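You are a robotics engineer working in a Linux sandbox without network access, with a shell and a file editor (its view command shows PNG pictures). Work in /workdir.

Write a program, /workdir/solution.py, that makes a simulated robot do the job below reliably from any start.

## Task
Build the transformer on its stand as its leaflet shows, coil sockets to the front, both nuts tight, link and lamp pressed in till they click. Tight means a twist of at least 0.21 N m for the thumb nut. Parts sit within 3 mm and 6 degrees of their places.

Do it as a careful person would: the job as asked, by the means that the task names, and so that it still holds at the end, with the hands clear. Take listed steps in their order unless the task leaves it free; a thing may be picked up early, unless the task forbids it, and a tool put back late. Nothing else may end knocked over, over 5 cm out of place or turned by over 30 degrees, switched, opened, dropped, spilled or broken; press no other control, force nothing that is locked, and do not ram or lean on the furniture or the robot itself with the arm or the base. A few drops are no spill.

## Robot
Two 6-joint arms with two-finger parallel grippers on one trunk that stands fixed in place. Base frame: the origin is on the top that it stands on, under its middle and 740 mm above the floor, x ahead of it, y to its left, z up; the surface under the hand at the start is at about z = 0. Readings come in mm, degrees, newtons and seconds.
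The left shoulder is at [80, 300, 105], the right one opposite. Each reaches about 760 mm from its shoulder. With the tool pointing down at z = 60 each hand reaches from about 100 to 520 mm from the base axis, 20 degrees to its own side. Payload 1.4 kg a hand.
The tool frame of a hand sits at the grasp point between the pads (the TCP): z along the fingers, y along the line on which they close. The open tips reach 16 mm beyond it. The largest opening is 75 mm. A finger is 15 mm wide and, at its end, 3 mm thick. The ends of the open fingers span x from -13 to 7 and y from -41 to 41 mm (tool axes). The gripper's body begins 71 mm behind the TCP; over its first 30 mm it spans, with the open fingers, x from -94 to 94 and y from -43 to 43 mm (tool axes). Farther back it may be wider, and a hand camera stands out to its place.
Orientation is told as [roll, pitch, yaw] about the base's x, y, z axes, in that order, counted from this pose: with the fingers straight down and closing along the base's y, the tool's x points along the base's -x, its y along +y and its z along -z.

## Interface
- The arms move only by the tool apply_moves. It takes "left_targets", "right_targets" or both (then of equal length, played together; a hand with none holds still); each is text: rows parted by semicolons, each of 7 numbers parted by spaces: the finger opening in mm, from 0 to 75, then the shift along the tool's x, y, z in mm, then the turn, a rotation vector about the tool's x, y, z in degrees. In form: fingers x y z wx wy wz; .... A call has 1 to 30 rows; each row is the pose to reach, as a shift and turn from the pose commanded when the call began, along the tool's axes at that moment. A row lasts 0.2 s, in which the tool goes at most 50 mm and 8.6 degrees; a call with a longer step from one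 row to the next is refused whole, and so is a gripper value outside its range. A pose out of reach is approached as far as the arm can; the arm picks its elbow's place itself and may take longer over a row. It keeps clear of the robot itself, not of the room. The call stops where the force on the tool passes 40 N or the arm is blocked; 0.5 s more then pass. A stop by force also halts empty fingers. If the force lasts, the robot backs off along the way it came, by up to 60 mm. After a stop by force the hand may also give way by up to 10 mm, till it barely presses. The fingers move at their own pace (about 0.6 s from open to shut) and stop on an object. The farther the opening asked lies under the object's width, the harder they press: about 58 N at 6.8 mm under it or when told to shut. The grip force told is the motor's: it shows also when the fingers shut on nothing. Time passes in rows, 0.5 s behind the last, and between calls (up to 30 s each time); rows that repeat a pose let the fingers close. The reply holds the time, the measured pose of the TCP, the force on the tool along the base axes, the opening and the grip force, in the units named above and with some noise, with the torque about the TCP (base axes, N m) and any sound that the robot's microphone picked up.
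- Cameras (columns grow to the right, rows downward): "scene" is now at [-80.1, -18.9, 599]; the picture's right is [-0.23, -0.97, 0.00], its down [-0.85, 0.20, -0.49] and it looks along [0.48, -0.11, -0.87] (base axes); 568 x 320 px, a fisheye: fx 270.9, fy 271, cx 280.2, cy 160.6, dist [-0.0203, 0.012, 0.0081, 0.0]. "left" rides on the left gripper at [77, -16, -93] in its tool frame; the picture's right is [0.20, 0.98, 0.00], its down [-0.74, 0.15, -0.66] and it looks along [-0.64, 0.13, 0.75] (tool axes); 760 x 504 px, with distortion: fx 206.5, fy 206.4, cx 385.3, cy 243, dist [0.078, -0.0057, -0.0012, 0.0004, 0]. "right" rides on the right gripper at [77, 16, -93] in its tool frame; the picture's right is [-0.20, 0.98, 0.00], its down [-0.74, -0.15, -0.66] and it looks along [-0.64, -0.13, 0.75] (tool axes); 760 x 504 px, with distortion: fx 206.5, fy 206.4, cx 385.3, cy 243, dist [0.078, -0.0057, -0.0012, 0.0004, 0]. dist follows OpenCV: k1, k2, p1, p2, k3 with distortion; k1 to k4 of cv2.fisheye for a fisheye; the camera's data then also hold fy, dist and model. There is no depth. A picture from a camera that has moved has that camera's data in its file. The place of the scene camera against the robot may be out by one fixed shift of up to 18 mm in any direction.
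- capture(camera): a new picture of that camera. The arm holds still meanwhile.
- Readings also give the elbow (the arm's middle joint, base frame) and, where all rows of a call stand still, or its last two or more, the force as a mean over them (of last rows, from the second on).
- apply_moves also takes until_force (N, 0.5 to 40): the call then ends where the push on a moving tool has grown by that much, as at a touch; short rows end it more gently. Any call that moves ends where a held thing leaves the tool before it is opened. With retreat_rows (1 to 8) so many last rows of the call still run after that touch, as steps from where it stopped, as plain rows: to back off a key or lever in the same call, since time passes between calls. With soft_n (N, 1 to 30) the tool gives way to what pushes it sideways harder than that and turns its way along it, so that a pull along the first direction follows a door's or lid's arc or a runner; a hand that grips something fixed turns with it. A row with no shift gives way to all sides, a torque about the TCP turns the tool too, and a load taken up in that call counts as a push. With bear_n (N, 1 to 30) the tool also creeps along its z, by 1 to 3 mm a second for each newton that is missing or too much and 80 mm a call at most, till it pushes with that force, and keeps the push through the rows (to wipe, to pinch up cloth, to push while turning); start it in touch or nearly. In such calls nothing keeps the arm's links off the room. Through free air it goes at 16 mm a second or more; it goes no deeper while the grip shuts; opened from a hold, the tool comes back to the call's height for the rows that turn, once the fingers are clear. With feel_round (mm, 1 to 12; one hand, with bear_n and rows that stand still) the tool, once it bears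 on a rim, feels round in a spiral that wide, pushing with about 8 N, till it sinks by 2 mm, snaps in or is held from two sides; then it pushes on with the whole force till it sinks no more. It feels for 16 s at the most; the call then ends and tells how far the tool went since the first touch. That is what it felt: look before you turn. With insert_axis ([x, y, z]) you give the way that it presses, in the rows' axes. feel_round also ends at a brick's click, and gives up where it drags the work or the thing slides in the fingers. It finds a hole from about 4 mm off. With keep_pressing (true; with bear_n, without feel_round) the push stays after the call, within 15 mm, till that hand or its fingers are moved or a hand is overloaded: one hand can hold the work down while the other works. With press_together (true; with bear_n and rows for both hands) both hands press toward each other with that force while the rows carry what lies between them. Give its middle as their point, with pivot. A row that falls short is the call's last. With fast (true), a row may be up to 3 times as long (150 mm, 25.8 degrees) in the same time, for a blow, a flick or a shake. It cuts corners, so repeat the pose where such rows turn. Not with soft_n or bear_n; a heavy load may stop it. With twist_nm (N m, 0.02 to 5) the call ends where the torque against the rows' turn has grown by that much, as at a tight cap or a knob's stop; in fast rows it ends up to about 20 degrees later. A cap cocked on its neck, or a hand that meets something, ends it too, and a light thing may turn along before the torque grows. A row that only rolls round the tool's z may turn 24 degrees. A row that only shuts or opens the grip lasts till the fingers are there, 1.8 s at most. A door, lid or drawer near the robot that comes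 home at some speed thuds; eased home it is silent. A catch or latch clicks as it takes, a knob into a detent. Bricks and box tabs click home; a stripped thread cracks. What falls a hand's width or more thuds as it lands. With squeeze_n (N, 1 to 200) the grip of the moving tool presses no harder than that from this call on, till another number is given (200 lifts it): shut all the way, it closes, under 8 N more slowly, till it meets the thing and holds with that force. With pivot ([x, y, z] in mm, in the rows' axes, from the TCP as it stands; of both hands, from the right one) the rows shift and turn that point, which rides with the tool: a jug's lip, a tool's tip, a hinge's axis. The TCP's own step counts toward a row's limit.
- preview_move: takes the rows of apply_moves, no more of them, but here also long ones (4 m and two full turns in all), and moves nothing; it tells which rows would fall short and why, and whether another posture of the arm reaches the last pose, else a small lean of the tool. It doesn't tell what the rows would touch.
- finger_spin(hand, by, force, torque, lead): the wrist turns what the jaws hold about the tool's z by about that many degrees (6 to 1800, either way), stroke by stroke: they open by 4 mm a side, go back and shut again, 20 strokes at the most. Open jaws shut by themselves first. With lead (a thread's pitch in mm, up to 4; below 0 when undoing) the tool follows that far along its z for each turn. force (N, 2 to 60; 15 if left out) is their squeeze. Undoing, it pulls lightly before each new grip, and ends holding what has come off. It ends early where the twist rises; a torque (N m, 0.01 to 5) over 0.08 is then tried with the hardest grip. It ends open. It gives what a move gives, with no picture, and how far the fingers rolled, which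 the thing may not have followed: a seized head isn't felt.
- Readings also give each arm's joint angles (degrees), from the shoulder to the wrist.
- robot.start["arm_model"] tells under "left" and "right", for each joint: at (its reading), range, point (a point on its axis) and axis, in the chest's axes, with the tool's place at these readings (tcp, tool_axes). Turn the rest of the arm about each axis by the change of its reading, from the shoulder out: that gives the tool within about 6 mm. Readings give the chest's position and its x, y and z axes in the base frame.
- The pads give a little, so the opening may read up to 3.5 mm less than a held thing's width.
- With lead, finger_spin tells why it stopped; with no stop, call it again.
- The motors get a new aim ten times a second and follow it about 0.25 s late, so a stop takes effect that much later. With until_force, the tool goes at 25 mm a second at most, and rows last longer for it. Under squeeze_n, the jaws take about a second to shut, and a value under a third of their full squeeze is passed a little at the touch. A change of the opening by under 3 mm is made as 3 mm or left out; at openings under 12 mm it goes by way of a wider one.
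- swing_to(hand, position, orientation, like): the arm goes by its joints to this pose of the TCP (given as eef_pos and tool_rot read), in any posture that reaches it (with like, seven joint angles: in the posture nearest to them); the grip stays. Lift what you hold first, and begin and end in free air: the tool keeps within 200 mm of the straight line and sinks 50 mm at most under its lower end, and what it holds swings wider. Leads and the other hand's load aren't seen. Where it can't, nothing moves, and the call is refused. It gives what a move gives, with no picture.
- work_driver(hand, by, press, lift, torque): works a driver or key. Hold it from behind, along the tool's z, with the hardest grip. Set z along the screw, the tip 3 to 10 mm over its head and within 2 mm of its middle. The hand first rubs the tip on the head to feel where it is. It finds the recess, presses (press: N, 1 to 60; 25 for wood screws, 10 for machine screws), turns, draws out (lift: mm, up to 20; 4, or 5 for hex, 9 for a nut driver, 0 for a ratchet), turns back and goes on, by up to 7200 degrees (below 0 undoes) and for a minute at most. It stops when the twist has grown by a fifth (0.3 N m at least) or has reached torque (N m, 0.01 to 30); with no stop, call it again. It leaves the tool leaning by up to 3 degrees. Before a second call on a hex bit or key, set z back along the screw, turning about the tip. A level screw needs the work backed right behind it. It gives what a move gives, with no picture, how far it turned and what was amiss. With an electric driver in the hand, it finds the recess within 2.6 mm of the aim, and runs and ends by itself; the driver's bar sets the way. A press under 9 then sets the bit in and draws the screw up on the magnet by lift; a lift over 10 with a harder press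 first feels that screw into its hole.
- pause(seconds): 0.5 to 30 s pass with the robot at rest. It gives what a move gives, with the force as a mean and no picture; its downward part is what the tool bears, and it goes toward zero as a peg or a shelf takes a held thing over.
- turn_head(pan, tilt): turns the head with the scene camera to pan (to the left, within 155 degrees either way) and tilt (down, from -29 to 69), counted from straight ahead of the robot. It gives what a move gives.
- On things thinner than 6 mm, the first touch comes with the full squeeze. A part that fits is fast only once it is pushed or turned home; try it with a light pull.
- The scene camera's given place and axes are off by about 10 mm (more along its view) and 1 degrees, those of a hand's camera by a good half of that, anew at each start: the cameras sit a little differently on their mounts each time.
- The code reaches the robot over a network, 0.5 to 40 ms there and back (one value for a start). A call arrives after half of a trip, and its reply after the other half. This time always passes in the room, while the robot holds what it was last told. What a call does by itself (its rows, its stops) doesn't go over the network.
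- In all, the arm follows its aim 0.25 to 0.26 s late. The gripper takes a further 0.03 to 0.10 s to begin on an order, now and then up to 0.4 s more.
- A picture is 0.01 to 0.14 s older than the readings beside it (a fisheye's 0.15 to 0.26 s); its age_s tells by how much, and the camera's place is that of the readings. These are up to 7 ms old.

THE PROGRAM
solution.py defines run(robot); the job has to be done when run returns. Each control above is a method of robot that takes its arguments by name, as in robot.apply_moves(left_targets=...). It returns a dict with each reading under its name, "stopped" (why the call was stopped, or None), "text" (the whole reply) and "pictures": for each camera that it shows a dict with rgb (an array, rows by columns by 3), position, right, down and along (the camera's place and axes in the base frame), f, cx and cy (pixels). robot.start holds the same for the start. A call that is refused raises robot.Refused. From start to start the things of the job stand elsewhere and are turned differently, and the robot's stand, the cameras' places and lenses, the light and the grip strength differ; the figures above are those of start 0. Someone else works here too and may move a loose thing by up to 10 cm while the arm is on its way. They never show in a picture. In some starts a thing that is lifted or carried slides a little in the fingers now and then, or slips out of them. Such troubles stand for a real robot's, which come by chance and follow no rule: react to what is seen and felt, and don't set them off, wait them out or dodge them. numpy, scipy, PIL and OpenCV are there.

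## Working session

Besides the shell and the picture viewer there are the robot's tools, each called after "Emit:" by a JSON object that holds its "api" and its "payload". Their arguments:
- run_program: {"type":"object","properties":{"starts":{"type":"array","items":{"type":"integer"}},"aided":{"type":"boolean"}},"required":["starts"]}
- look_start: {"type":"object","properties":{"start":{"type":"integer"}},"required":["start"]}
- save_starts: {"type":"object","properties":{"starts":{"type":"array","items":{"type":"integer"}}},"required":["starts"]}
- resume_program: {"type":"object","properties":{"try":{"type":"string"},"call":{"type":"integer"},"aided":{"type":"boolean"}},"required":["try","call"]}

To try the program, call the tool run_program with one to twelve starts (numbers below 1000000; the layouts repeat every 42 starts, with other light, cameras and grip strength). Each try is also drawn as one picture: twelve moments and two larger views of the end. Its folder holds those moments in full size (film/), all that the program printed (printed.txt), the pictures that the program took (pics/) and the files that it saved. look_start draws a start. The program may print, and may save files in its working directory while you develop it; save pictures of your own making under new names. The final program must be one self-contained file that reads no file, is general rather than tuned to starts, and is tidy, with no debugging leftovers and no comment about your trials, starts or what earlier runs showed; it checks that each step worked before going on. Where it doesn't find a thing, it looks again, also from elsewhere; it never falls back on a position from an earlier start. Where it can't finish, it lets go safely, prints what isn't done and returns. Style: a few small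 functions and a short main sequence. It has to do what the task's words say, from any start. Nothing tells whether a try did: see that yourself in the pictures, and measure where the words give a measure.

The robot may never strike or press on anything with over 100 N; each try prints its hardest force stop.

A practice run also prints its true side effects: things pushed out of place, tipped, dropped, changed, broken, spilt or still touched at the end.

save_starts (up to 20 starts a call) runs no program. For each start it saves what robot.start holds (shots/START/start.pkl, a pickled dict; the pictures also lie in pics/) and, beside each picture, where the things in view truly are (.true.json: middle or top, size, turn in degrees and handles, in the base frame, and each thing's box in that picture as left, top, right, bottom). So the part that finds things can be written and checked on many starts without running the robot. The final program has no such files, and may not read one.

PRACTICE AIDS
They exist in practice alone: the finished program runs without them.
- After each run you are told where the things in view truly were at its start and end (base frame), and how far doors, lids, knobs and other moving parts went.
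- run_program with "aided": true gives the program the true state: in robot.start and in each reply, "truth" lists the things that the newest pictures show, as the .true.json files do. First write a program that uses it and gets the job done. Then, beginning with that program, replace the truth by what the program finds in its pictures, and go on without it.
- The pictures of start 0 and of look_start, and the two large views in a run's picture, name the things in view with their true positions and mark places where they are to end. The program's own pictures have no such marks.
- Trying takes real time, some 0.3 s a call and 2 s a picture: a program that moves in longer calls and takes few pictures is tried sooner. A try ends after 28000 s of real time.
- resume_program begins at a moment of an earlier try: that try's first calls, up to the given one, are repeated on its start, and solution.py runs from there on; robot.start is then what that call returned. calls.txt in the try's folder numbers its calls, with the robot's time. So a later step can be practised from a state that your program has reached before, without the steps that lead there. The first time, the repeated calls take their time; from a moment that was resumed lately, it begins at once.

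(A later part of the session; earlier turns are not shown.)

```bash
cd /workdir; cat src/c_view.py src/d_find.py
```

```text
# ---------------------------------------------------------------- pictures and edge fitting

def sample(image, uv):
    n = uv.size // 2
    grid = np.pad(np.float32(uv).reshape(n, 2), ((0, 256 - n % 256), (0, 0))).reshape(-1, 256, 2)
    found = cv2.remap(image, grid, None, cv2.INTER_CUBIC, borderMode=cv2.BORDER_REPLICATE)
    return found.reshape(-1, 3)[:n].reshape(uv.shape[:-1] + (3,))


def given_pose(picture):
    return pose(picture["position"], Rotation.from_matrix(np.array([picture[k] for k in ("right", "down", "along")]).T).as_matrix())


class View:
    """A picture, its camera's pose, and what rides in front of that camera as (shape, pose in the camera's frame)."""

    def __init__(self, picture, camera, riders=()):
        self.picture, self.pose, self.riders, self.table = picture, camera, [], None
        self.rgb = cv2.GaussianBlur(picture["rgb"].astype(np.float32), (0, 0), .6)
        self.image = self.rgb @ np.array([[.58, .58, .58], [1.06, -1.06, 0], [.61, .61, -1.22]], np.float32).T
        self.open = np.ones(self.rgb.shape[:2], np.uint8)
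        for shape, T in riders:
            self.add_rider(shape, T)

    def add_rider(self, shape, T):
        self.riders.append((shape, T))
        for points in shape.skins:
            uv, seen = self.project(apply(T, points))
            if seen.any():
                outline = cv2.convexHull(uv.clip(-2000, 2000).astype(np.int32))
                cv2.polylines(cv2.fillConvexPoly(self.open, outline, 0), [outline], True, 0, 7)

    def project(self, points):
        """Pixels of points in the camera's frame, and whether they lie in the picture."""
        x, y, z = np.moveaxis(points, -1, 0)
        p, r = self.picture, np.hypot(x, y) + 1e-9
        d = p["dist"]
        if p["model"] == "fisheye":
            t = np.arctan2(r, z)
            u, v = np.array([x, y]) * t * np.polyval([d[3], d[2], d[1], d[0], 1], t * t) / r
        else:
            x, y = np.array([x, y]) / np.maximum(z, r / 3)
            s = x * x + y * y
            k = np.polyval([d[4], d[1], d[0], 1], s)
            u, v = x * k + 2 * d[2] * x * y + d[3] * (s + 2 * x * x), y * k + d[2] * (s + 2 * y * y) + 2 * d[3] * x * y
        uv = np.stack([p["f"] * u + p["cx"], p["fy"] * v + p["cy"]], -1)
        return uv, (z > .45 * r) & (uv > 4).all(-1) & (uv < np.array(self.rgb.shape[1::-1]) - 5).all(-1)

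    def shows(self, points):
        """Pixels of points in the camera's frame, and whether they lie in the picture and beside the riders."""
        uv, seen = self.project(points)
        seen[seen] = self.open[tuple(uv[seen].astype(int).T[::-1])] > 0
        return uv, seen

    def hidden(self, points, others):
        """Which points (camera frame) lie behind the riders or behind other (shape, world pose) pairs."""
        hidden = np.zeros(len(points), bool)
        for shape, T in self.riders + [(shape, inv(self.pose) @ T) for shape, T in others]:
            near = ~hidden & (norm(np.cross(unit(points), apply(T, shape.middle[None])), axis=1) < shape.reach)
            if near.any():
                hidden[near] = shape.hides(inv(T)[:3, 3], apply(inv(T), points[near]))
        return hidden

    def clearness(self, points, others):
        """How well the picture shows points on the bench, from 0 to 1."""
        local = apply(inv(self.pose), points)
        return (self.shows(local)[1] & ~self.hidden(local, others)) * np.minimum(1, 200 ** 2 * self.pose[Z, 3] / norm(local, axis=1) ** 3)

    def edges(self, shape, T, others):
        """The edge samples in sight: points on the shape, pixels, directions across the edge, weights."""
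        M = inv(self.pose) @ T
        k, points = shape.outline(inv(M)[:3, 3])
        uv, seen = self.project(apply(M, points))
        seen[seen] = ~self.hidden(apply(M, points[seen]), others)
        k, points, uv = k[seen], points[seen], uv[seen]
        along = self.project(apply(M, points + shape.along[k] * shape.length[k]))[0] - uv
        return points, uv, unit(along)[:, ::-1] * [-1, 1], np.minimum(norm(along, axis=1) / 3, 1)

    def nearest_edges(self, uv, across, reach):
        """How far off the nearest clear edge in the picture lies, and how clear it is."""
        steps, n = np.arange(-reach - 1, reach + 1.01, .5), np.arange(len(uv))
        beside = np.arange(-1, 2)[:, None] * (across[:, None, None, ::-1] * [-1, 1])
        profile = sample(self.image, uv[:, None, None] + steps[:, None, None] * across[:, None, None] + beside).mean(2)
        slope = norm(profile[:, 2:] - profile[:, :-2], axis=2)
        inner = slope[:, 1:-1]
        score = (inner >= slope[:, :-2]) * (inner > slope[:, 2:]) * inner / (inner + 20) * np.exp(-.5 * (steps[2:-2] / (.6 * reach)) ** 2)
        i = score.argmax(1)
        a, b, c = slope[n, i], slope[n, i + 1], slope[n, i + 2]
        offset = steps[i + 2] + .25 * (a - c) / np.minimum(a - 2 * b + c, -1e-6)
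        return np.clip(offset, -reach, reach), (score[n, i] > 0) * b * b / (b * b + 100)


def sightings(views, group, T, others):
    """(view, points in the group's frame, pixels, across, weights) for a rigid group of (shape, pose) at pose T."""
    for view in views:
        found = [view.edges(shape, T @ G, [(s, T @ H) for s, H in group if H is not G] + list(others)) for shape, G in group]
        points = np.vstack([apply(G, f[0]) for (_, G), f in zip(group, found)])
        if len(points) > 5:
            yield (view, points, *(np.concatenate([f[i] for f in found]) for i in (1, 2, 3)))


class Fit:
    """A group's pose, drawn from a guess onto the edges in the pictures; share is the part of its outline that was found."""

    def __init__(self, views, group, guess, prior, covariance, others=(), reaches=(5, 3, 2, 2)):
        self.pose, self.share, self.support, self.information = guess, 0., 0., np.zeros((6, 6))
        for reach in reaches:
            seen = list(sightings(views, group, self.pose, others))
            if seen:
                self.step(seen, reach, prior, inv(covariance))

    def step(self, seen, reach, prior, stiffness):
        nudges, rows = self.pose @ twist(np.eye(6) * .05), []
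        for view, points, uv, across, weights in seen:
            offset, clear = view.nearest_edges(uv, across, reach)
            moved = view.project(apply(inv(view.pose) @ nudges, points))[0] - uv
            rows.append(np.c_[(moved * across).sum(-1).T / .05, -offset, clear * weights, weights])
        J, (miss, clear, weights) = np.vstack(rows)[:, :6], np.vstack(rows)[:, 6:].T
        change, off = np.zeros(6), untwist(inv(prior) @ self.pose)
        for i in range(6):
            w = clear / (1 + ((miss + J @ change) / max(.4, reach * .5 * .7 ** i)) ** 2) ** 2
            self.information = J.T @ (J * w[:, None])
            change = -np.linalg.solve(self.information + stiffness, J.T @ (w * miss) + stiffness @ off)
        self.pose = self.pose @ twist(change)
        self.support = (clear * (abs(miss + J @ change) < .8)).sum()
        self.share = self.support / weights.sum()


def promising(view, group, centre, covariance, others, count, samples):
    """Of many random poses about the centre, those that lay the outline best on edges."""
    for _, points, uv, across, weights in sightings([view], group, centre, others):
        k = slice(None, None, 1 + len(points) // 400)
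        poses = centre @ twist(RNG.multivariate_normal(np.zeros(6), covariance, samples))
        pixels = view.project(apply(inv(view.pose) @ poses, points[k]))[0]
        doubt = np.median(norm(pixels - uv[k], axis=-1))
        if doubt > 1.5:
            gap = min(3., doubt / 8 + .7)
            soft = cv2.GaussianBlur(view.image, (0, 0), gap)
            slope = norm(sample(soft, pixels + gap * across[k]) - sample(soft, pixels - gap * across[k]), axis=-1)
            return list(poses[np.argsort(-(slope / (slope + 25)) @ weights[k])[:count]])
    return []


def align(view, group, prior, covariance, others=(), rounds=1):
    """Fit a group whose pose is known only roughly. Further rounds try out what the best fit leaves loose."""
    fits, centre, doubt = [Fit([view], group, prior, prior, covariance, others)], prior, covariance
    for _ in range(rounds):
        guesses = promising(view, group, centre, doubt, others, 1 + rounds, 200 + 300 * rounds ** 2)
        fits += [Fit([view], group, guess, prior, covariance, others, (12, 8, 5, 3, 2, 2)[3 - rounds:]) for guess in guesses]
        best = max(fits, key=lambda fit: fit.share)
        centre, doubt = best.pose, inv(best.information / (8 * best.support + 1) + inv(covariance))
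    return max(fits, key=lambda fit: fit.share)


# ---------------------------------------------------------------- finding things by colour and outline

# Mean and spread of brightness, red against green and blue against green: logarithms, relative to the bench top.
COLOURS = {"bench": (-.08, -.003, .012, .2, .024, .04), "side bench": (0, -.11, .21, .2, .022, .03),
           "iron": (-.95, -.035, .06, .27, .05, .08), "green": (-.7, -.22, .11, .25, .04, .05),
           "steel": (.05, -.06, .14, .35, .025, .035), "white": (.2, -.065, .145, .3, .026, .036),
           "red": (-.9, 1.05, 0, .3, .25, .17), "blue": (-.75, -.42, .72, .3, .15, .18),
           "copper": (-1.05, .65, -.55, .25, .13, .2), "brass": (-.55, .15, -.62, .28, .05, .16),
           "yellow": (-.35, .17, -1.25, .25, .05, .3), "beech": (-.22, .155, -.18, .25, .04, .06)}
UPRIGHT, UPSIDE_DOWN = [shift()], [turn(Y, 180)]
ON_FACE, ON_END = [turn(Y, 90), turn(Y, -90)], [turn(X, 90), turn(X, -90)]
SURE = .35


def bench_colour(view):
    """The colour of the bench top, the commonest brownish one in front of the robot."""
    grid = np.mgrid[120:480:6, -300:300:6, :1].reshape(3, -1).T
    uv, seen = view.shows(apply(inv(view.pose), grid))
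    r, g, b = sample(view.rgb, uv[seen]).T
    brown = (r > 1.25 * b) & (r > 1.03 * g) & (r < 1.35 * g)
    return np.median([r[brown], g[brown], b[brown]], 1)


def colour_misfits(view, uv):
    rgb = sample(view.rgb, uv).clip(0)
    logs, glare = np.log((rgb + 8) / (view.table + 8)), ((rgb.min(-1, keepdims=True) - 145) / 70).clip(0, 1)
    features = np.stack([logs.mean(-1), logs[..., 0] - logs[..., 1], logs[..., 2] - logs[..., 1]], -1)
    features = np.float32(features + glare * (COLOURS["white"][:3] - features))
    return {name: 3 * np.log1p((((features - np.float32(c[:3])) / np.float32(c[3:])) ** 2).sum(-1) / 3) for name, c in COLOURS.items()}


def colour_scores(view, uv, colours):
    """From -1 to 1: how much the pixels look like each of the colours."""
    misfit = colour_misfits(view, uv)
    ground, best = np.minimum(misfit["bench"], misfit["side bench"]), np.min(list(misfit.values()), 0)
    return np.stack([0 * best if c is MIRROR else np.minimum((ground - misfit[c]) / 1.5, 1.5 - (misfit[c] - best) / 2).clip(-1, 1)
                     for c in colours], -1)


def likeness(views, shape, T, others):
    """How well the colours in the pictures agree with a shape at pose T, and the share of it in sight."""
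    painted = [(shape.colours.index(c), skin) for (c, _), skin in zip(shape.solids, shape.skins) if c is not MIRROR]
    points = np.vstack([skin + .8 * unit(skin.mean(0) - skin) for _, skin in painted])
    colour = np.concatenate([[c] * len(skin) for c, skin in painted])
    sums, counts, total = np.zeros(len(shape.colours)), np.zeros(len(shape.colours)), 1e-9
    for view in views:
        M = inv(view.pose) @ T
        eye = inv(M)[:3, 3]
        k = np.flatnonzero(~shape.hides(eye, points + 2 * unit(eye - points)))
        uv, seen = view.shows(apply(M, points[k]))
        seen[seen] = ~view.hidden(apply(M, points[k[seen]]), others)
        total, k = total + len(k), k[seen]
        if len(k):
            np.add.at(sums, colour[k], colour_scores(view, uv[seen], shape.colours)[np.arange(len(k)), colour[k]])
            np.add.at(counts, colour[k], 1)
    worst = (sums / (counts + 1e-9))[counts > 5].min(initial=1)
    return sums.sum() / (counts.sum() + 1e-9) * np.clip(worst + 1.2, .2, 1), counts.sum() / total


def standing_out(views, shape, T, others):
    """The share of the top round a resting shape that differs from it in colour."""
    corners = apply(T, shape.corners)
    outline = cv2.convexHull(np.float32(corners[:, None, :2] + ring(0, 0, 9, 0)[:, :2]).reshape(-1, 2))[:, 0]
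    around = np.vstack([np.linspace(a, b, int(norm(b - a) / 4) + 1) for a, b in zip(outline, np.roll(outline, 1, 0))])
    alike = [[False]]
    for view in views:
        local = apply(inv(view.pose), np.c_[around, np.full(len(around), corners[:, Z].min())])
        uv, seen = view.shows(local)
        alike.append(colour_scores(view, uv[seen & ~view.hidden(local, others + [(shape, T)])], shape.colours[:1])[:, 0] > .5)
    return 1 - np.concatenate(alike).mean()


def rating(views, shape, fit, others):
    agreement, in_sight = likeness(views, shape, fit.pose, others)
    return fit.share * agreement * min(1, in_sight / .4) * standing_out(views, shape, fit.pose, others) ** 2


class Chart:
    """A level grid over the bench on which pictures and shapes are projected."""

    def __init__(self, centre, half, step, height):
        n = np.int32(np.broadcast_to(half, 2) / step)
        self.origin, self.step, self.height = centre[:2] - n * step, step, height
        self.points = np.moveaxis(np.mgrid[:2 * n[0] + 1, :2 * n[1] + 1, :1][..., 0], 0, -1) * step + np.r_[self.origin, height]

    def draw(self, image, eye, corners, value):
        sight = corners - eye
        cast = eye + sight * ((eye[Z] - self.height) / np.maximum(-sight[:, Z], 5))[:, None]
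        cv2.fillConvexPoly(image, cv2.convexHull(np.int32((cast[:, 1::-1] - self.origin[::-1]) / self.step * 8)), value, shift=3)

    def covered(self, view, things):
        mask = np.zeros(self.points.shape[:2], np.uint8)
        for shape, T in things:
            for _, corners in shape.solids:
                self.draw(mask, view.pose[:3, 3], apply(T, corners), 1)
        return cv2.dilate(mask, np.ones((3, 3))) > 0

    def scores(self, view, colours, others):
        """Colour scores, zero where the view is blocked or known things account for it."""
        uv, seen = view.shows(apply(inv(view.pose), self.points))
        scores = colour_scores(view, uv, colours) * seen[..., None]
        for shape, T in others:
            mask = self.covered(view, [(shape, T)])
            if mask.any():
                theirs = colour_scores(view, uv[mask], shape.colours).max(-1, keepdims=True)
                scores[mask] = (scores[mask] - theirs.clip(0)).clip(0) * (theirs < 0)
                seen &= ~mask | (scores.max(-1) > 0)
        return scores.astype(np.float32), seen

    def stencil(self, eye, shape, T):
        """One layer for each of the shape's colours, with a negative border."""
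        labels = np.zeros(self.points.shape[:2], np.uint8)
        for colour, corners in sorted(shape.solids, key=lambda s: -norm(apply(T, s[1]).mean(0) - eye)):
            self.draw(labels, eye, apply(T, corners), shape.colours.index(colour) + 1)
        layers = np.float32(labels[..., None] == np.arange(1, len(shape.colours) + 1))
        return np.dstack([layers, -np.float32((cv2.dilate(labels, np.ones((5, 5))) > 0) & (labels == 0))])


def resting(shape, rest, floor=0.):
    """The shape in that attitude, centred over the origin and standing on the floor."""
    corners = apply(rest, shape.corners)
    return shift(*-(corners.min(0) + corners.max(0))[:2] / 2, floor - corners[:, Z].min()) @ rest


def blobs(views, shape, rest, others, centre, half, ground):
    """The likeliest places of a shape, by its colours as seen from straight above."""
    step = max(2.5, shape.reach / 20)
    chart = Chart(centre, half, step, apply(rest, shape.solids[0][1])[:, Z].max())
    total, weight = 0, 1e-7
    for view in views:
        scores, seen = chart.scores(view, shape.colours, others)
        near = (seen * view.pose[Z, 3] / norm(chart.points - view.pose[:3, 3], axis=-1) ** 3)[..., None]
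        total, weight = total + near * scores, weight + near
    small = Chart(np.zeros(2), shape.reach + 3 * step, step, chart.height)
    stencils = [small.stencil(np.array([0, 0, 1e5]), shape, turn(Z, yaw) @ rest) for yaw in range(0, 360, 10)]
    n = len(small.points) // 2
    scores = np.pad(with_border(total / weight * (ground.ravel()[cells_of(chart.points)] == 0)[..., None]), ((n, n), (n, n), (0, 0)))
    heat = np.max([cv2.matchTemplate(scores, s, cv2.TM_CCORR) / s.clip(0).sum() for s in stencils], 0)
    peaks = np.argwhere((heat >= cv2.dilate(heat, np.ones((n | 1, n | 1)))) & (heat > max(.03, .3 * heat.max())))
    return [chart.points[i, j] for i, j in sorted(peaks, key=lambda p: -heat[tuple(p)])[:8]]


def with_border(scores):
    """Adds the layer that meets a stencil's border."""
    return np.float32(np.dstack([scores, scores[..., 0].clip(0)]))


def best_views(views, point, others, count=3):
    around = point + box(pm(15), pm(15), (0, 10))

    def worth(view):
        local = apply(inv(view.pose), around)
        return (view.shows(local)[1] & ~view.hidden(local, others)).mean() * view.pose[Z, 3] / norm(local[0]) ** 2
    return [view for view in sorted(views, key=worth, reverse=True)[:count] if worth(view) > 0]


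def match(views, shape, rest, others, spot, yaws):
    """The best poses of a resting shape near a spot, by the colours under its stencil."""
    step, slack = max(1.5, shape.reach / 30), 12
    half = 1.5 * shape.reach + 5 * step
    inner, outer = Chart(spot, half, step, spot[Z]), Chart(spot, half + slack * step, step, spot[Z])
    poses = shift(*spot[:2]) @ turn(Z, yaws) @ rest
    total = 0
    for view in views:
        scores = with_border(outer.scores(view, shape.colours, others)[0])
        total += np.array([cv2.matchTemplate(scores, inner.stencil(view.pose[:3, 3], shape, T), cv2.TM_CCORR) for T in poses])
    best, found = total.max((1, 2)), []
    for k in np.argsort(-best):
        if best[k] > max(0, .75 * best.max()) and all(abs((yaws[k] - yaws[j] + 180) % 360 - 180) > 40 for j, _ in found):
            cell = np.array(np.unravel_index(total[k].argmax(), total[k].shape))
            found.append((k, shift(*outer.origin - inner.origin + cell * step) @ poses[k]))
    return [T for _, T in found[:4]]


def level_spread(T, slide, spin, rise=1., lean=.7):
    """Covariance, in its own frame, of a thing that may slide and spin on a level top."""
    R = np.kron(np.eye(2), T[:3, :3])
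    return R.T @ spread(slide, slide, rise, lean, lean, spin) @ R


def search(views, shape, rests, others, centre, half, ground, yaws=np.arange(0, 360, 6), rise=1., lean=.7):
    """(rating, pose) of the best match of a shape in the area, away from the raised parts of the ground."""
    best = 0., None
    for rest in rests:
        for spot in blobs(views, shape, rest, others, centre, half, ground):
            near = best_views(views, spot, others)
            for guess in match(near, shape, rest, others, spot, yaws) if near and best[0] < SURE else []:
                fit = Fit(near, [(shape, EYE)], guess, guess, level_spread(guess, 8, 10, rise, lean), others, (8, 5, 3, 2, 2))
                if (ground.ravel()[cells_of(apply(fit.pose, np.vstack(shape.skins)))] > 0).mean() < .25:
                    best = max(best, (rating(near, shape, fit, others), fit.pose), key=lambda b: b[0])
    return best


def onto_green(view, stand, covariance):
    """The camera pose, within the given doubt, that lays the stand's plate best on the green in the picture."""
    pixels = np.moveaxis(np.mgrid[:view.rgb.shape[0], :view.rgb.shape[1]][::-1], 0, -1)
    green = colour_scores(view, pixels, ["green"] * 3) * view.open[..., None]
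    grid = np.mgrid[-84:85:7, -119:120:7, :1].reshape(3, -1).T + [0, 0, PLATE_TOP]
    depth = STAND.depth(grid - [0, 0, 1])
    points, sign = apply(stand, grid[abs(depth - 6) > 6]), np.where(depth < 0, 1, -1)[abs(depth - 6) > 6]
    mean, doubt = np.zeros(6), 2 * covariance
    for _ in range(10):
        tries = RNG.multivariate_normal(mean, doubt, 400)
        uv, seen = view.project(apply(inv(view.pose @ twist(tries)), points))
        score = (sample(np.float32(green), uv)[..., 0] * seen) @ sign - (tries @ inv(covariance) * tries).sum(1)
        best = tries[np.argsort(-score)[:40]]
        mean, doubt = best.mean(0), .8 * np.cov(best.T) + .2 * doubt
    return view.pose @ twist(mean)
```

```bash
cd /workdir; cat src/e_terrain.py src/f_arm.py
```

```text
# ---------------------------------------------------------------- obstacles

MAP_ORIGIN, MAP_SIZE = np.array([-250, -900]), (1050, 1800)


def cells_of(points):
    i, j = (np.int32(points[..., k] - MAP_ORIGIN[k] + .5).clip(0, MAP_SIZE[k] - 1) for k in (X, Y))
    return i * MAP_SIZE[Y] + j


def disc(width):
    return cv2.getStructuringElement(cv2.MORPH_ELLIPSE, (int(width) | 1,) * 2)


def raised(ground, solids):
    """A copy of a height map with convex solids standing on it."""
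    top = ground.copy()
    for corners in sorted(solids, key=lambda c: c[:, Z].max()):
        outline = cv2.convexHull(np.int32((corners[:, 1::-1] - MAP_ORIGIN[::-1]) * 8))
        cv2.fillConvexPoly(top, outline, float(corners[:, Z].max()), shift=3)
    return np.maximum(top, ground)


def robot_ground(bases):
    """Heights of the robot's own arm bases and mast, given where each arm's base frame truly lies."""
    solids = [apply(base, corners + SHOULDER[side] * [1, 1, 0]) for side, base in bases.items()
              for corners in (box(pm(33), pm(97), (0, 8)), rod(0, 0, (44, 0), (44, 170)))]
    solids += [apply(bases["right"], corners) for corners in (rod(30, 0, (48, 0), (48, 25)), rod(*MAST, (40, 0), (40, 600)))]
    return raised(np.zeros(MAP_SIZE, np.float32), solids)


def clutter(views, things):
    """Maps of the places where the pictures show something unknown, and of those where they show the bare bench."""
    chart = Chart(MAP_ORIGIN + np.array(MAP_SIZE) / 2, np.array(MAP_SIZE) / 2, 2.5, 1)
    bare, seen = 0, 0
    for view in views:
        uv, shown = view.shows(apply(inv(view.pose), chart.points))
        shown &= ~chart.covered(view, things) & (norm(chart.points - view.pose[:3, 3], axis=-1) < 3 * view.pose[Z, 3])
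        bench = np.zeros(shown.shape, np.uint8)
        bench[shown] = colour_scores(view, uv[shown], ["iron", "white", "green", "red", "blue", "beech"]).max(-1) < 0
        bare, seen = bare + np.int32(cv2.morphologyEx(bench, cv2.MORPH_OPEN, disc(3))), seen + shown
    return [cv2.resize(np.uint8(m), MAP_SIZE[::-1], interpolation=cv2.INTER_NEAREST) for m in ((seen > 0) & (bare <= seen / 4), bare > seen / 2)]


def boards(cluttered, bare, stand):
    """Heights of the big things. Whatever isn't bare bench behind the stand is taken for a board that leans back."""
    behind = np.arange(MAP_SIZE[X])[:, None] + MAP_ORIGIN[X] - stand[X, 3]
    solid = cv2.morphologyEx(cluttered | ((bare == 0) & (behind > 195)), cv2.MORPH_CLOSE, disc(7))
    flat = cv2.morphologyEx(solid * (behind <= 150), cv2.MORPH_OPEN, np.ones((80, 80)))
    leaning = cv2.morphologyEx(solid * (behind > 150), cv2.MORPH_OPEN, np.ones((41, 61)))
    return np.float32(flat * 40 + (np.cumsum(leaning, 0) * 2.8).clip(0, 280))


class Terrain:
    """Height maps of the obstacles, grown by a few margins, each with a penalty for breaking it."""
    MARGINS = (1.5, .8, 1000), (4, 1.2, 30), (9, 6, 8), (18, 15, 2)

    def __init__(self, ground, things, litter):
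        self.top = raised(ground, [apply(T, corners) for shape, T in things for _, corners in shape.solids])
        self.layers = [(np.float32(litter).ravel() * 16, 20)]
        for wide, high, cost in self.MARGINS:
            grown = cv2.dilate(self.top, disc(2 * wide))
            self.layers.append(((grown + np.where(grown > 2, high, 1)).ravel(), cost))

    def penalty(self, points):
        """For each set of points, the sum of the penalties that it earns."""
        cells = cells_of(points)
        return sum(cost * (points[..., Z] < heights[cells]).any(-1) for heights, cost in self.layers)


# ---------------------------------------------------------------- an arm and its camera

class Calibration:
    """Where the hand truly is for given joint readings, learned from pictures of the stand.

    Its numbers: the base's displacement (6), joint offsets (6), the camera's displacement on its mount (6), sag (6).
    """
    MEAN = np.r_[np.zeros(18), 0, .05, .05, .5, .5, 0]
    SIGMA = np.r_[20, 20, 5, .8, .8, 1.5, .6, .6, .6, 2.5, 2.5, 2.5, 5.5, 5.5, 5.5, .5, .5, .5, .001, .05, .1, .25, .25, .001]
    NOISE = spread(.3, .3, .3, .08, .08, .08)

    def __init__(self, side, mount):
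        self.side, self.given_mount, self.sightings = side, mount, []
        self.numbers, self.covariance = self.MEAN, spread(*self.SIGMA)

    def base(self, numbers):
        return pose(SHOULDER[self.side]) @ twist(numbers[:6]) @ pose(-SHOULDER[self.side])

    def bend(self, q, numbers):
        return numbers[6:12] + numbers[18:] * own_weight(self.side, q)

    def mount(self):
        return self.given_mount @ twist(self.numbers[12:18])

    def tool(self, q, numbers=None):
        numbers = self.numbers if numbers is None else numbers
        return self.base(numbers) @ forward(self.side, q + self.bend(q, numbers))

    def camera(self, q, numbers=None):
        numbers = self.numbers if numbers is None else numbers
        return self.tool(q, numbers) @ self.given_mount @ twist(numbers[12:18])

    def joints(self, T):
        q = backward(self.side, inv(self.base(self.numbers)) @ T)
        return q - self.bend(q - self.bend(q, self.numbers), self.numbers)

    def doubt(self, q):
        """Covariance of the camera's pose."""
        back = inv(self.camera(q))
        J = np.stack([untwist(back @ self.camera(q, self.numbers + step)) / .01 for step in .01 * np.eye(24)], -1)
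        return J @ self.covariance @ np.swapaxes(J, -1, -2) + self.NOISE

    def learn(self, q, camera, information):
        weight = np.linalg.cholesky(inv(inv(information + 1e-4 * np.eye(6)) + self.NOISE)).T
        self.sightings.append((q, inv(camera), weight))
        qs, backs, weights = (np.array(column) for column in zip(*self.sightings))

        def misses(numbers):
            miss = (weights @ untwist(backs @ self.camera(qs, numbers))[..., None]).ravel()
            return np.r_[miss / (1 + (miss / 3) ** 2) ** .25, (numbers - self.MEAN) / self.SIGMA]
        solved = least_squares(misses, self.numbers, x_scale=self.SIGMA, max_nfev=12)
        self.numbers, self.covariance = solved.x, inv(solved.jac.T @ solved.jac)


FRICTION_LAG = np.array([.2, .4, .33, .25, .28, .27])
GEAR_PLAY = np.array([.14, 0, 0, 0, 0, 0])
SOFTNESS = np.array([.68, .68, .68, 5.7, 5.7, 5.7])
OPEN = 75.
PALM_SHAPE = Shape([("iron", box((-100, 12), pm(62), (-100, -60)))])


class Arm:
    """Moves by joint angles. The joints trail their command, so it leads them by their friction, their load and a learned sag."""

    def __init__(self, robot, side):
        self.robot, self.side = robot, side
        self.q, self.way, self.sag, self.fix = np.zeros(6), np.zeros(6), np.zeros(6), EYE
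        self.opening, self.held, self.grip, self.plan = OPEN, None, None, None
        self.load, self.lever, self.clicked = 0., np.zeros(3), False
        self.read(robot.start)
        self.aim, self.command = self.q, forward(side, self.q)
        self.model = Calibration(side, inv(self.command) @ given_pose(robot.start["pictures"][side]))

    def read(self, reply):
        rotation = Rotation.from_euler("xyz", reply[self.side + "_tool_rot"], degrees=True).as_matrix()
        self.measured = pose(reply[self.side + "_eef_pos"], rotation) @ DOWN
        motors = backward(self.side, self.measured)
        self.q = np.where(abs(motors - self.q) > 1, motors - GEAR_PLAY * self.way, self.q.clip(motors - GEAR_PLAY, motors + GEAR_PLAY))
        self.width, self.reply = reply[self.side + "_width"], reply
        self.clicked = self.clicked or "snap" in reply.get("text", "").partition("heard")[2]
        note("text", reply.get("text", ""))

    def tool(self):
        return self.fix @ self.model.tool(self.q)

    def joints(self, T):
        return self.model.joints(inv(self.fix) @ T)

    def lead(self, q):
        bearing = SOFTNESS * joint_torques(self.side, q, [(5, apply(TOOL, self.lever[None])[0], (0, 0, self.load))])
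        return self.sag + (FRICTION_LAG + GEAR_PLAY) * self.way + bearing

    def send(self, aims, **options):
        """Command these poses of the motors' tool frame, with more between them where a step is too long for a row."""
        rows = []
        for a, b in zip([self.command, *aims], aims):
            far, turned = apart(a, b)
            rows += list(a @ twist(np.linspace(0, untwist(inv(a) @ b), int(max(far / 48, turned / 8.4)) + 2)[1:]))
        for part in np.array_split(rows, -(-len(rows) // 30)):
            text = ";".join(" ".join(f"{v:.3f}" for v in (self.opening, *row)) for row in untwist(inv(self.command) @ part))
            self.read(self.robot.apply_moves(**{self.side + "_targets": text}, **options))
            self.command = self.measured if self.reply["stopped"] else part[-1]
            if self.reply["stopped"] or "as far as the arm can" in self.reply["text"]:
                self.way, self.aim, self.sag = np.zeros(6), self.q, np.zeros(6)
                raise Failed(f"the {self.side} arm was stopped: {self.reply['stopped'] or 'out of reach'}")

    def go(self, path, free=True, fade=False, **options):
        """Run through joint angles, a row each. In free air, what is left of the error is learned."""
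        moving = np.ptp(np.vstack([self.aim, path]), axis=0) > .04
        rows = []
        for q in path:
            self.way, self.aim = moving * np.where(abs(q - self.aim) > .004, np.sign(q - self.aim), self.way), q
            self.sag = self.sag * (1 - .1 * fade)
            rows.append(q + self.lead(q))
        self.send(forward(self.side, np.array(rows)), **options)
        note("move", self, path[-1], rows[-1], options)
        if free:
            self.sag, self.aim = self.sag + .8 * (self.aim - self.q), self.q

    def fingers(self, opening, squeeze=200):
        self.opening = opening
        self.send(self.command[None], squeeze_n=squeeze)
        note("move", self, self.aim, self.aim, {})

    def bear(self, load):
        """Change, by and by, the upward force that the hand is to exert."""
        before, self.load = self.lead(self.aim) + self.aim, load
        after = self.lead(self.aim) + self.aim
        self.send(forward(self.side, np.linspace(before, after, int(abs(after - before).max() / 2) + 2)[1:]))

    def line(self, goal, step=6.):
        """Rows along the straight way to a tool pose."""
        start = self.fix @ self.model.tool(self.aim)
        far, turned = apart(start, goal)
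        shares = np.linspace(0, 1, int(max(far / step, turned / 4)) + 2)[1:]
        return self.joints(start @ twist(np.outer(shares, untwist(inv(start) @ goal))))

    def settle(self, goal, play=1., points=np.array([[0, 0, 10.]])):
        """Steer onto a tool pose until these points of the tool's frame are within play of their places."""
        for k in range(10):
            self.go(self.line(goal))
            miss = apply(self.tool(), points) - apply(goal, points)
            if norm(miss * [1, 1, .5], axis=1).max() < play * (1 + k / 10):
                break
            if k and norm(miss, axis=1).max() > 6:
                raise Failed(f"something is in the {self.side} hand's way")
        note("settle", k, miss.ravel())

    def rise(self, height):
        """Go straight up, as far as the joints let it."""
        path = self.line(above(self.tool(), height), 8)
        path = path[np.cumprod(joint_room(self.side, path) > min(1.5, joint_room(self.side, self.aim) - .1)) > 0]
        if len(path):
            self.go(path)

    def holds(self):
        return -4.5 < self.width - self.plan.hold.width < 3

    def paced(self, corners, speed=30.):
        """Rows along straight lines in joint space, which start and end gently."""
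        fine = np.vstack([np.linspace(a, b, 20, endpoint=False) for a, b in zip([self.aim] + list(corners), corners)] + [corners[-1]])
        tools = forward(self.side, fine)
        far, turned = apart(tools[:-1], tools[1:])
        length = np.r_[0, np.cumsum(np.maximum(far / speed, np.maximum(turned, abs(np.diff(fine, axis=0)).max(1)) / 6) + 1e-9)]
        n = int(length[-1]) + 3
        steps = np.minimum(np.minimum(np.arange(1, n + 1), np.arange(n, 0, -1)), 2.5)
        at = np.cumsum(steps) / steps.sum() * length[-1]
        return np.stack([np.interp(at, length, column) for column in fine.T], 1)

    def camera(self):
        return self.tool() @ self.model.mount()

    def capture(self):
        view = View(self.robot.capture(camera=self.side)["pictures"][self.side], self.camera(), self.riders())
        view.joints = self.q
        return view

    def locate(self, view, fixed, others, doubt, rounds):
        """Tell from the fixed things in a picture where the camera was. Returns whether that worked."""
        fit = align(view, [(shape, inv(view.pose) @ T) for shape, T in fixed], view.pose, doubt, others, rounds)
        view.fit = fit
        if fit.share < (.54 if rounds == 3 else .42) or fit.support < 60 * rounds:
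            return False
        view.pose = view.pose @ inv(fit.pose) @ view.pose
        if not self.held:
            self.model.learn(view.joints, view.pose, fit.information / 2)
        self.fix = view.pose @ inv(self.model.camera(view.joints))
        return True

    def calibrate(self, views, stand):
        """Go over the first pictures again, now that all of them tell roughly where each was taken."""
        for _ in range(2):
            for view in views:
                view.pose = self.model.camera(view.joints)
            self.model.sightings = []
            views = [view for view in views if self.locate(view, [(STAND, stand)], [], spread(5, 5, 5, 1, 1, 1), 2)]
        for view in views:
            view.pose = self.model.camera(view.joints)
        self.fix = EYE
        return views

    def riders(self):
        hand = inv(self.model.mount())
        return [(FINGER_SHAPE, hand @ np.diag([1, s, 1, 1]) @ shift(y=self.width / 2)) for s in pm(1)] + [(PALM_SHAPE, hand)]

    def see_grip(self, view):
        """Measure how the held thing lies in the fingers."""
        tool, shape = view.pose @ inv(self.model.mount()), self.held.shape
        fit = align(view, [(shape, inv(self.grip))], tool, spread(1.2, .6, 1.2, 1, 2, 1))
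        if fit.share < .5:
            slid = align(view, [(shape, inv(self.grip))], tool, spread(5, .6, 5, 1, 9, 1), rounds=3)
            fit = slid if slid.share > fit.share + .05 else fit
        before = self.grip
        if fit.share > .3:
            self.grip = self.grip @ inv(fit.pose) @ tool
        note("grip", round(fit.share, 2), untwist(inv(self.grip) @ before))
        view.add_rider(shape, inv(view.pose) @ tool @ inv(self.grip))

    def body(self):
        points = hand_points(self.width if self.held else self.opening)
        return np.vstack([points, apply(inv(self.grip), np.vstack(self.held.shape.skins))]) if self.held else points

    def route(self, goal, terrain):
        """The corners of a clear way to the goal: straight if it can be, else over raised postures."""
        body, routes, best = self.body()[::2], [[goal]], (np.inf, None)
        for tries in (60, 200, 400):
            for _ in range(tries):
                rise = RNG.uniform(0, 90, 2) * RNG.integers(2, size=2)
                ends = self.model.joints(above(self.model.tool(np.array([self.aim, goal])), rise))
                lift = RNG.normal([0, -1, 0, 0, 0, 0], [.2, .3, .5, .5, .1, .1], (2, 6)) * RNG.uniform(0, 35, (2, 1))
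                high = np.clip(np.linspace(*ends, 101)[[RNG.integers(30), -1 - RNG.integers(30)]] + lift, *LIMITS[self.side] + [[6], [-6]])
                if joint_room(self.side, ends).min() > 1.5:
                    routes.append([ends[0], *high, ends[1], goal])
            for length, corners in sorted(((abs(np.diff([self.aim] + r, axis=0)).max(1).sum(), r) for r in routes), key=lambda r: r[0]):
                if length / 8 < best[0]:
                    points = apply(self.model.tool(self.paced(corners, 9.)), body)
                    penalty = terrain.penalty(points) + 3 * (points[..., Z].min(1) < 50)
                    penalty[np.cumprod(penalty >= 1000) > 0] = 100
                    best = min(best, (length / 8 + penalty.sum() + 1e4 * (penalty.max() >= 1000), corners), key=lambda b: b[0])
            if best[0] < 1e4:
                return best[1]
        raise Failed(f"the {self.side} arm has no clear way")

    def travel(self, goal, terrain):
        corners = self.route(goal, terrain)
        self.go(np.vstack([self.paced(corners), goal]), fade=True)
        self.fix = EYE
```

```bash
cd /workdir; cat src/g_things.py src/h_cell.py src/i_plan.py
```

```text
# ---------------------------------------------------------------- the things of the job

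PAD = np.array([(x, 0, z) for x in np.arange(-19.5, 7) for z in np.arange(-19.5, 16) if x > .9 * z - 20])


class Hold:
    """Grips (tool poses on a shape) for pinches given as (centre, closing axis); the slighter a grip, the more it costs."""

    def __init__(self, shape, rests, width, pinches, clearance=10, cost=0):
        self.width, self.opening, self.hand = width, width + clearance, np.float32(hand_points(width + clearance))
        across = {X: turn(Z, 90), Y: EYE, Z: turn(X, 90)}
        ways = turn(Y, np.arange(0, 360, 7.5))[:, None, None] @ turn(Z, [[0], [180]]) @ shift(z=-np.array([0, 4, 8, 10.5, 12.5, 14.5, 17]))
        grips = np.vstack([shift(*centre) @ across[axis] @ ways.reshape(-1, 4, 4) for centre, axis in pinches])
        near = hand_points(width + 4)[::2]
        grips = grips[[shape.depth(apply(T, near)).min() > .9 for T in grips]]
        touch = np.array([shape.depth(apply(T, PAD + [0, width / 2 - .8, 0])) < 0 for T in grips])
        centres = touch @ PAD / (touch.sum(1, keepdims=True) + 1e-9)
        firm = (touch * norm(PAD - centres[:, None], axis=-1)).sum(1) ** (1 / 3)
        lever = abs(apply(grips, centres[:, None])[:, 0] - shape.middle)[:, Y] * abs(grips[:, X, Y])
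        clear = np.any([apply(rest @ grips, near[::2])[..., Z].min(1) > .8 for rest in rests], 0)
        keep = clear & (firm > .42 * firm.max())
        self.grips, self.costs = grips[keep], (cost + 25 * (1 - firm / firm.max()) + (lever / 8) ** 2)[keep]


class Thing:
    """A part goes to its place on its mate; it comes down over the last entry mm and must fit at span mm to either side.

    Its rests are the attitudes in which it can be found, the usual one first. It looks the same after each of its turns.
    """

    def __init__(self, name, shape, rests=UPRIGHT, mate=None, place=EYE, entry=0., span=0., holds=(), turns=(0, 180), mass=0.):
        self.name, self.shape, self.mate, self.place, self.entry, self.span = name, shape, mate, place, entry, span
        self.rests, self.turns, self.mass = [above(resting(shape, rest), rest[Z, 3]) for rest in rests], turn(Z, turns), mass
        self.holds = [Hold(shape, [rest @ T for rest in self.rests for T in self.turns[:2]], *hold) for hold in holds]
        self.pose, self.last_seen, self.seated = None, None, False

    def target(self):
        return (self.mate.pose if self.mate.seated else self.mate.target()) @ self.place


def parts_list(stand):
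    """The parts in the order of the leaflet."""
    core = Thing("core", CORE, UPRIGHT + ON_FACE[:1], stand, shift(z=15.5), 5.5, 30, [(20, [((0, LEG_Y, 60), Y), ((0, 0, 10), X)])], mass=.55)
    red, blue = (Thing(colour + " coil", coil_shape(colour), UPRIGHT + ON_END + ON_FACE[:1] + UPSIDE_DOWN, core, shift(0, y, 20), 50, 14, [(48, [((0, 0, 42), X), ((0, 0, 42), Y)])], [0], .22)
                 for colour, y in (("red", LEG_Y), ("blue", -LEG_Y)))
    yoke = Thing("yoke", YOKE, UPRIGHT, stand, shift(z=85.5), 0, 20, [(20, [((0, 0, 10), X)])], mass=.27)
    bar = Thing("clamp bar", BAR, UPRIGHT, stand, shift(z=105.5), 28.5, POST_Y, [(24, [((0, y, 6), X) for y in (0, 30, 55)])], mass=.13)
    nuts = [Thing(side + " nut", NUT, UPRIGHT, stand, shift(0, y, 117.5), 16.5, 0, [(30, [((0, 0, 7.5), Y)])], range(0, 360, 15), .05)
            for side, y in (("left", POST_Y), ("right", -POST_Y))]
    link = Thing("link", LINK, ON_FACE[:1] + [shift(z=5.5)], red, shift(SOCKET_X, 0, SOCKET_TOP - 15), 15, 9.5,
                 [(30, [((0, 0, 26), Y)]), (30, [((0, 0, 26), Y)], 6, 15), (21, [((5, y, 25.5), Z) for y in (-10, -4, -2, 0, 2, 4, 10)], 8, 15)])
    lamp = Thing("lamp", LAMP, ON_FACE[:1], blue, shift(SOCKET_X, 0, SOCKET_TOP - 13.2), 13.2, 9.5,
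                 [(30, [((0, 0, 22.5), Y)]), (30, [((0, 0, 22.5), Y)], 6, 15), (18.3, [((6, y, 22.35), Z) for y in (-13, -10, 10, 13)], 8, 15)])
    return [core, red, blue, yoke, bar, *nuts, link, lamp]


# ---------------------------------------------------------------- the bench and what is known about it

class Cell:
    """What is known about the bench, and the arms that work on it."""

    def __init__(self, robot):
        self.robot, self.stand, self.holder = robot, Thing("stand", STAND), Thing("holder", HOLDER)
        self.parts = parts_list(self.stand)
        self.things = [self.stand, self.holder] + self.parts
        self.arms = {side: Arm(robot, side) for side in ("right", "left")}
        self.ground, self.bench = robot_ground(dict.fromkeys(self.arms, EYE)), {}
        self.litter = self.bare = np.zeros(MAP_SIZE, np.uint8)

    def find_stand(self):
        picture = self.robot.start["pictures"]["scene"]
        for pan in (-15, -45, 20, None):
            view = View(picture, given_pose(picture))
            view.table = bench_colour(view)
            rating, T = search([view], STAND, UPRIGHT, [], np.array([330, 0]), (200, 500), self.ground, np.arange(-45, 46, 5), 8)
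            if rating > .2:
                self.stand.pose, self.stand.seated = shift(*T[:2, 3]) @ turn(Z, untwist(T)[5]), True
                self.ground = np.maximum(self.ground, boards(self.litter, self.bare, T))
                return
            if pan is not None:
                self.robot.turn_head(pan=pan, tilt=58)
                picture = self.robot.capture(camera="scene")["pictures"]["scene"]
        raise Failed("the stand is nowhere in sight")

    def known(self, *left_out, seated=(True, False)):
        return [(t.shape, t.pose) for t in self.things if t.pose is not None and t not in left_out and t.seated in seated]

    def terrain(self, *left_out, floor=0, turn_of=None):
        """The obstacles as they are, or as they will be when a certain part has its turn."""
        due = [t for t in self.parts[:self.parts.index(turn_of)] if not t.seated] if turn_of else []
        return Terrain(np.maximum(self.ground, floor), self.known(*left_out, *due) + [(t.shape, t.target()) for t in due], self.litter)

    def look(self, arm, rounds=1):
        """A picture from the hand, which also tells where the hand is and how it holds what it holds."""
        view = arm.capture()
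        view.table = self.bench[arm.side] = self.bench[arm.side] if arm.side in self.bench else bench_colour(view)
        if arm.held:
            arm.see_grip(view)
        doubt = arm.model.doubt(arm.q) * (6 if arm.held else 2 * rounds)
        if len(arm.model.sightings) < 2:
            view.pose, doubt = onto_green(view, self.stand.pose, doubt / 3), doubt / 12
        view.located = arm.locate(view, self.known(seated=[True]), self.known(seated=[False]), doubt, rounds)
        if not view.located:
            view.pose = arm.camera()
        note("look", arm, view)
        return view

    def track(self, view, thing, slide):
        """Measure anew where a thing is that is known to within so many mm and degrees. Returns whether it was there."""
        others, shape = self.known(thing), thing.shape
        fit = align(view, [(shape, EYE)], thing.pose, level_spread(thing.pose, slide, slide, slide / 3, 25 / shape.reach), others)
        alike = likeness([view], shape, fit.pose, others)[0]
        note("track", thing.name, round(fit.share, 2), round(fit.support), round(alike, 2), untwist(inv(thing.pose) @ fit.pose))
        if fit.share > (.35 if alike > .1 else .52):
            thing.pose = fit.pose
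        return thing.pose is fit.pose

    def check(self, arm, thing, slide):
        """Look at a thing that should be near the hand, and give it up as lost if it isn't."""
        if not self.track(self.look(arm), thing, slide):
            thing.last_seen, thing.pose = thing.pose, None
            raise Failed(f"the {thing.name} is not where it was")

    def viewpoints(self, arm, target, terrain, lowest=150):
        """Many raised postures that face the target, with their cameras' poses."""
        bearing = np.degrees(np.arctan2(*(target - SHOULDER[arm.side])[1::-1]))
        q = RNG.uniform([bearing - 50, -45, 35, -40, -30, -105], [bearing + 50, 45, 130, 10, 30, 105], (6000, 6))
        q[:, 3] += 180 - q[:, 1] - q[:, 2]
        tools = arm.model.tool(q)
        keep = np.flatnonzero((joint_room(arm.side, q) > 6) & (abs(tools[:, Z, 3] - lowest - 55) < 55) & (tools[:, X, 3] > 110))[:500]
        keep = keep[terrain.penalty(apply(above(tools[keep], -15), hand_points(OPEN)[::4])) == 0]
        return q[keep], tools[keep] @ arm.model.mount()

    def sight(self, arm, cameras, points, near=300):
        """How well each camera pose would show each point, from 0 to 1."""
        local = apply(inv(cameras), points)
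        shown = View(self.robot.start["pictures"][arm.side], EYE, arm.riders()).shows(local)[1]
        return shown * np.minimum(1, near ** 2 * cameras[:, None, Z, 3] / norm(local, axis=-1) ** 3)

    def area(self):
        return self.stand.pose[:3, 3] - [30, 0, 0], (290, 400)

    def survey(self, arm, count):
        """Look at the stand and the bench round it from postures that also teach the most about the arm."""
        terrain = self.terrain(floor=90)
        q, cameras = self.viewpoints(arm, self.stand.pose[:3, 3], terrain)
        cells = Chart(*self.area(), 30, 0).points.reshape(-1, 3)
        stand, bench = (self.sight(arm, cameras, points) for points in (apply(self.stand.pose, STAND.corners), cells))
        stand = stand.mean(1) ** .5 * (stand > 0).mean(1) ** 3
        unseen, views = np.ones(len(cells)), []
        while len(views) < count + 6 and sum(view.located for view in views) < count:
            lesson = np.linalg.slogdet(arm.model.doubt(q) / Calibration.NOISE.diagonal())[1] if views else 30
            gain = (lesson + 4) * stand + 50 * (bench * unseen).mean(1) * bool(views) - abs(q - arm.q).max(1) / 60
            best = gain.argmax()
            self.move(arm, q[best], terrain)
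            views.append(self.look(arm, 3))
            unseen, stand[best] = unseen * (1 - .8 * bench[best]), 0
        views = arm.calibrate(views, self.stand.pose)
        if len(views) < 4:
            arm.model = Calibration(arm.side, arm.model.given_mount)
            raise Failed(f"the {arm.side} hand's camera does not find the stand")
        return views

    def peek(self, points, weights):
        """A picture from the posture, of either arm, that shows the weighted points best."""
        terrain, options = self.terrain(floor=75), []
        for arm in self.arms.values():
            q, cameras = self.viewpoints(arm, weights @ points / weights.sum(), terrain, 110)
            gain = self.sight(arm, cameras, points, 150) @ weights * RNG.uniform(.6, 1, len(q))
            options += [(gain.max(), arm, q[gain.argmax()])] if len(q) else []
        _, arm, q = max(options, key=lambda option: option[0])
        self.move(arm, q, terrain)
        return self.look(arm)

    def find(self, thing, rests, views, centre, half, tries=8):
        """Search the pictures for a thing, and take more of them while it isn't clearly seen. Returns whether it was found."""
        cells, examined = Chart(centre, half, 25, 0).points.reshape(-1, 3), []
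        cells = cells[(self.ground.ravel()[cells_of(cells)] == 0) & (cells[:, X] > 30)]
        for attempt in range(tries):
            rating, T = search(views, thing.shape, rests, self.known(), centre, half, self.ground) if views else (0, None)
            looks = 0 if T is None else sum(norm(T[:3, 3] - place) < 30 for place in examined)
            note("find", thing.name, round(rating, 2), None if T is None else T[:3, 3], looks)
            if rating > SURE - .08 * min(looks, 2):
                thing.pose = T
                return True
            if rating > .1 and looks < 2:
                examined.append(T[:3, 3])
                views.append(self.peek(apply(T, thing.shape.corners), np.ones(len(thing.shape.corners))))
            else:
                unseen = np.prod([1 - .8 * view.clearness(cells, self.known()) for view in views] + [np.ones(len(cells))], 0)
                views.append(self.peek(cells, unseen ** 2))
        return False

    def find_again(self, thing):
        views = []
        if not any(self.find(thing, thing.rests, views, *area) for area in ((thing.last_seen[:3, 3], 140, 4), self.area())):
            raise Failed(f"the {thing.name} is nowhere in sight")

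    def map_ground(self, views):
        bases = {"left": EYE, "right": EYE, **{side: arm.model.base(arm.model.numbers) for side, arm in self.arms.items()}}
        cluttered, self.bare = clutter(views, self.known())
        self.ground = np.maximum(robot_ground(bases), boards(cluttered, self.bare, self.stand.pose))
        self.litter = cv2.dilate(cv2.morphologyEx(cluttered, cv2.MORPH_OPEN, disc(8)), disc(6))

    def park(self, arm, terrain):
        goal = np.array([60. if arm.side == "left" else -60, -10, 85, 78, 0, 0])
        if abs(arm.q - goal).max() > 5:
            arm.travel(goal, terrain)

    def move(self, arm, q, terrain):
        for other in self.arms.values():
            if other is not arm:
                self.park(other, terrain)
        arm.travel(q, terrain)

    def travel(self, arm, tool):
        self.move(arm, arm.model.joints(tool), self.terrain())


# ---------------------------------------------------------------- choosing a hand and a grip

LIFT, STANDOFF, STROKE, EASY = 45., 12., 80., 60.
LEANS = shift(z=10) @ turn(X, [0, -10, 10]) @ shift(z=-10)
Plan = namedtuple("Plan", "cost arm hold grip lean pose direct")


def effort(arm, hold, stages, grips, terrain):
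    """Cost of holding a thing through each series of poses (rows; the last pose is in free air) by each grip (columns)."""
    tools = stages[:, None] @ grips[:, None]
    cost = np.where(tools[:, :, 0, Z, Z] < -.15, 10 * (1 + tools[:, :, 0, Z, Z]), np.inf)
    ok = np.isfinite(cost)
    q = arm.model.joints(tools[ok])
    room, stretch = joint_room(arm.side, q).min(-1), np.exp((40 - q[:, 0, 2]) / 10)
    cost[ok] += np.where(room > 2, 25 * np.exp(-room.clip(0) / 8) + stretch * (10 + 40 * (tools[ok][:, 0, Z, 3] > 60)), np.inf)
    ok = np.isfinite(cost)
    cost[ok] += np.concatenate([terrain.penalty(apply(np.float32(part[:, :-1]), hold.hand)).max(-1, initial=0)
                                for part in np.array_split(tools[ok], 1 + ok.sum() // 100)])
    return np.where(cost < 1000, cost, np.inf)


def lifted(poses):
    return np.stack([poses, above(poses, 25), above(poses, LIFT)], 1)


def arrival(thing):
    """The poses that a thing goes through at its place."""
    target = thing.target()
    stages = target @ turn(Z, [0, -STROKE / 2, -STROKE] if thing.shape is NUT else [0])
    if thing.shape is NUT:
        stages = np.vstack([stages, above(stages, 9)])
    return np.vstack([stages, [above(target, thing.entry + STANDOFF)]]) @ thing.turns[:, None]


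def free_spots(cell, thing, count=200):
    """Poses in which the thing could be put down on a bare part of the bench."""
    n, rests = 20 * count, thing.rests[:1] if abs(thing.last_seen[Z, :3] @ thing.rests[0][Z, :3]) > .9 > -thing.last_seen[Z, Z] else thing.rests
    places = RNG.uniform((140, -420), (450, 200), (n, 2))
    spots = shift(*places.T) @ turn(Z, RNG.uniform(0, 360, n)) @ RNG.choice(rests, n) @ RNG.choice(thing.turns, n)
    points = apply(above(spots, 1.1), np.vstack(thing.shape.skins)[::3])
    bare = cell.bare.ravel()[cells_of(points)].mean(1) > .9
    return spots[bare & (cell.terrain(thing).penalty(points) == 0) & (points[..., Z].min(1) < 5)][:count]


def via(arm, hold, spots, costs, terrain):
    """For each spot, the cost and number of the best grip there, given the grips' costs elsewhere."""
    good = np.argsort(costs)[:40]
    total = effort(arm, hold, lifted(spots), hold.grips[good], terrain) + costs[good]
    return total.min(1), good[total.argmin(1)]


def onward(cell, thing, spots):
    """For each spot, what it will cost to take the thing from there to its place."""
    terrain, hold = cell.terrain(thing, turn_of=thing), thing.holds[0]
    return np.min([via(arm, hold, spots, effort(arm, hold, arrival(thing), hold.grips, terrain).min(0) + hold.costs, terrain)[0]
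                   for arm in cell.arms.values()], 0)


def plan(cell, thing, terrain, direct=True):
    """The best way to pick a thing up, for its place or else for a spot from which it can be taken there by a new grip."""
    plans, picks, poses, thing.last_seen = [], [], thing.pose @ thing.turns, thing.pose
    for arm, hold in product(cell.arms.values(), thing.holds):
        cost = np.vstack([effort(arm, hold, lifted(poses), hold.grips @ lean, terrain) + hold.costs + 20 * (k > 0) for k, lean in enumerate(LEANS)])
        picks.append((arm, hold, cost.min(0), *np.divmod(cost.argmin(0), len(poses))))
    for arm, hold, cost, lean, first in picks if direct else []:
        put = effort(arm, hold, arrival(thing), hold.grips, terrain)
        k = (cost + put.min(0)).argmin()
        last = thing.turns[put[:, k].argmin()]
        plans.append(Plan(cost[k] + put[:, k].min(), arm, hold, last @ hold.grips[k], LEANS[lean[k]], poses[first[k]] @ inv(last), True))
    if not any(p.cost < EASY for p in plans):
        spots = free_spots(cell, thing)
        rest = np.minimum(onward(cell, thing, spots), 500)
        for arm, hold, cost, lean, first in picks:
            cost, grips = via(arm, hold, spots, cost, terrain)
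            best = (cost + rest).argmin()
            k = grips[best]
            plans.append(Plan(cost[best] + rest[best], arm, hold, hold.grips[k], LEANS[lean[k]], poses[first[k]], False))
    best = min(plans, key=lambda p: p.cost)
    note("plan", thing.name, best.cost.round(), best.arm.side, thing.holds.index(best.hold), best.grip[:3, 1:].T.ravel(), untwist(best.lean)[3], best.direct)
    return best
```

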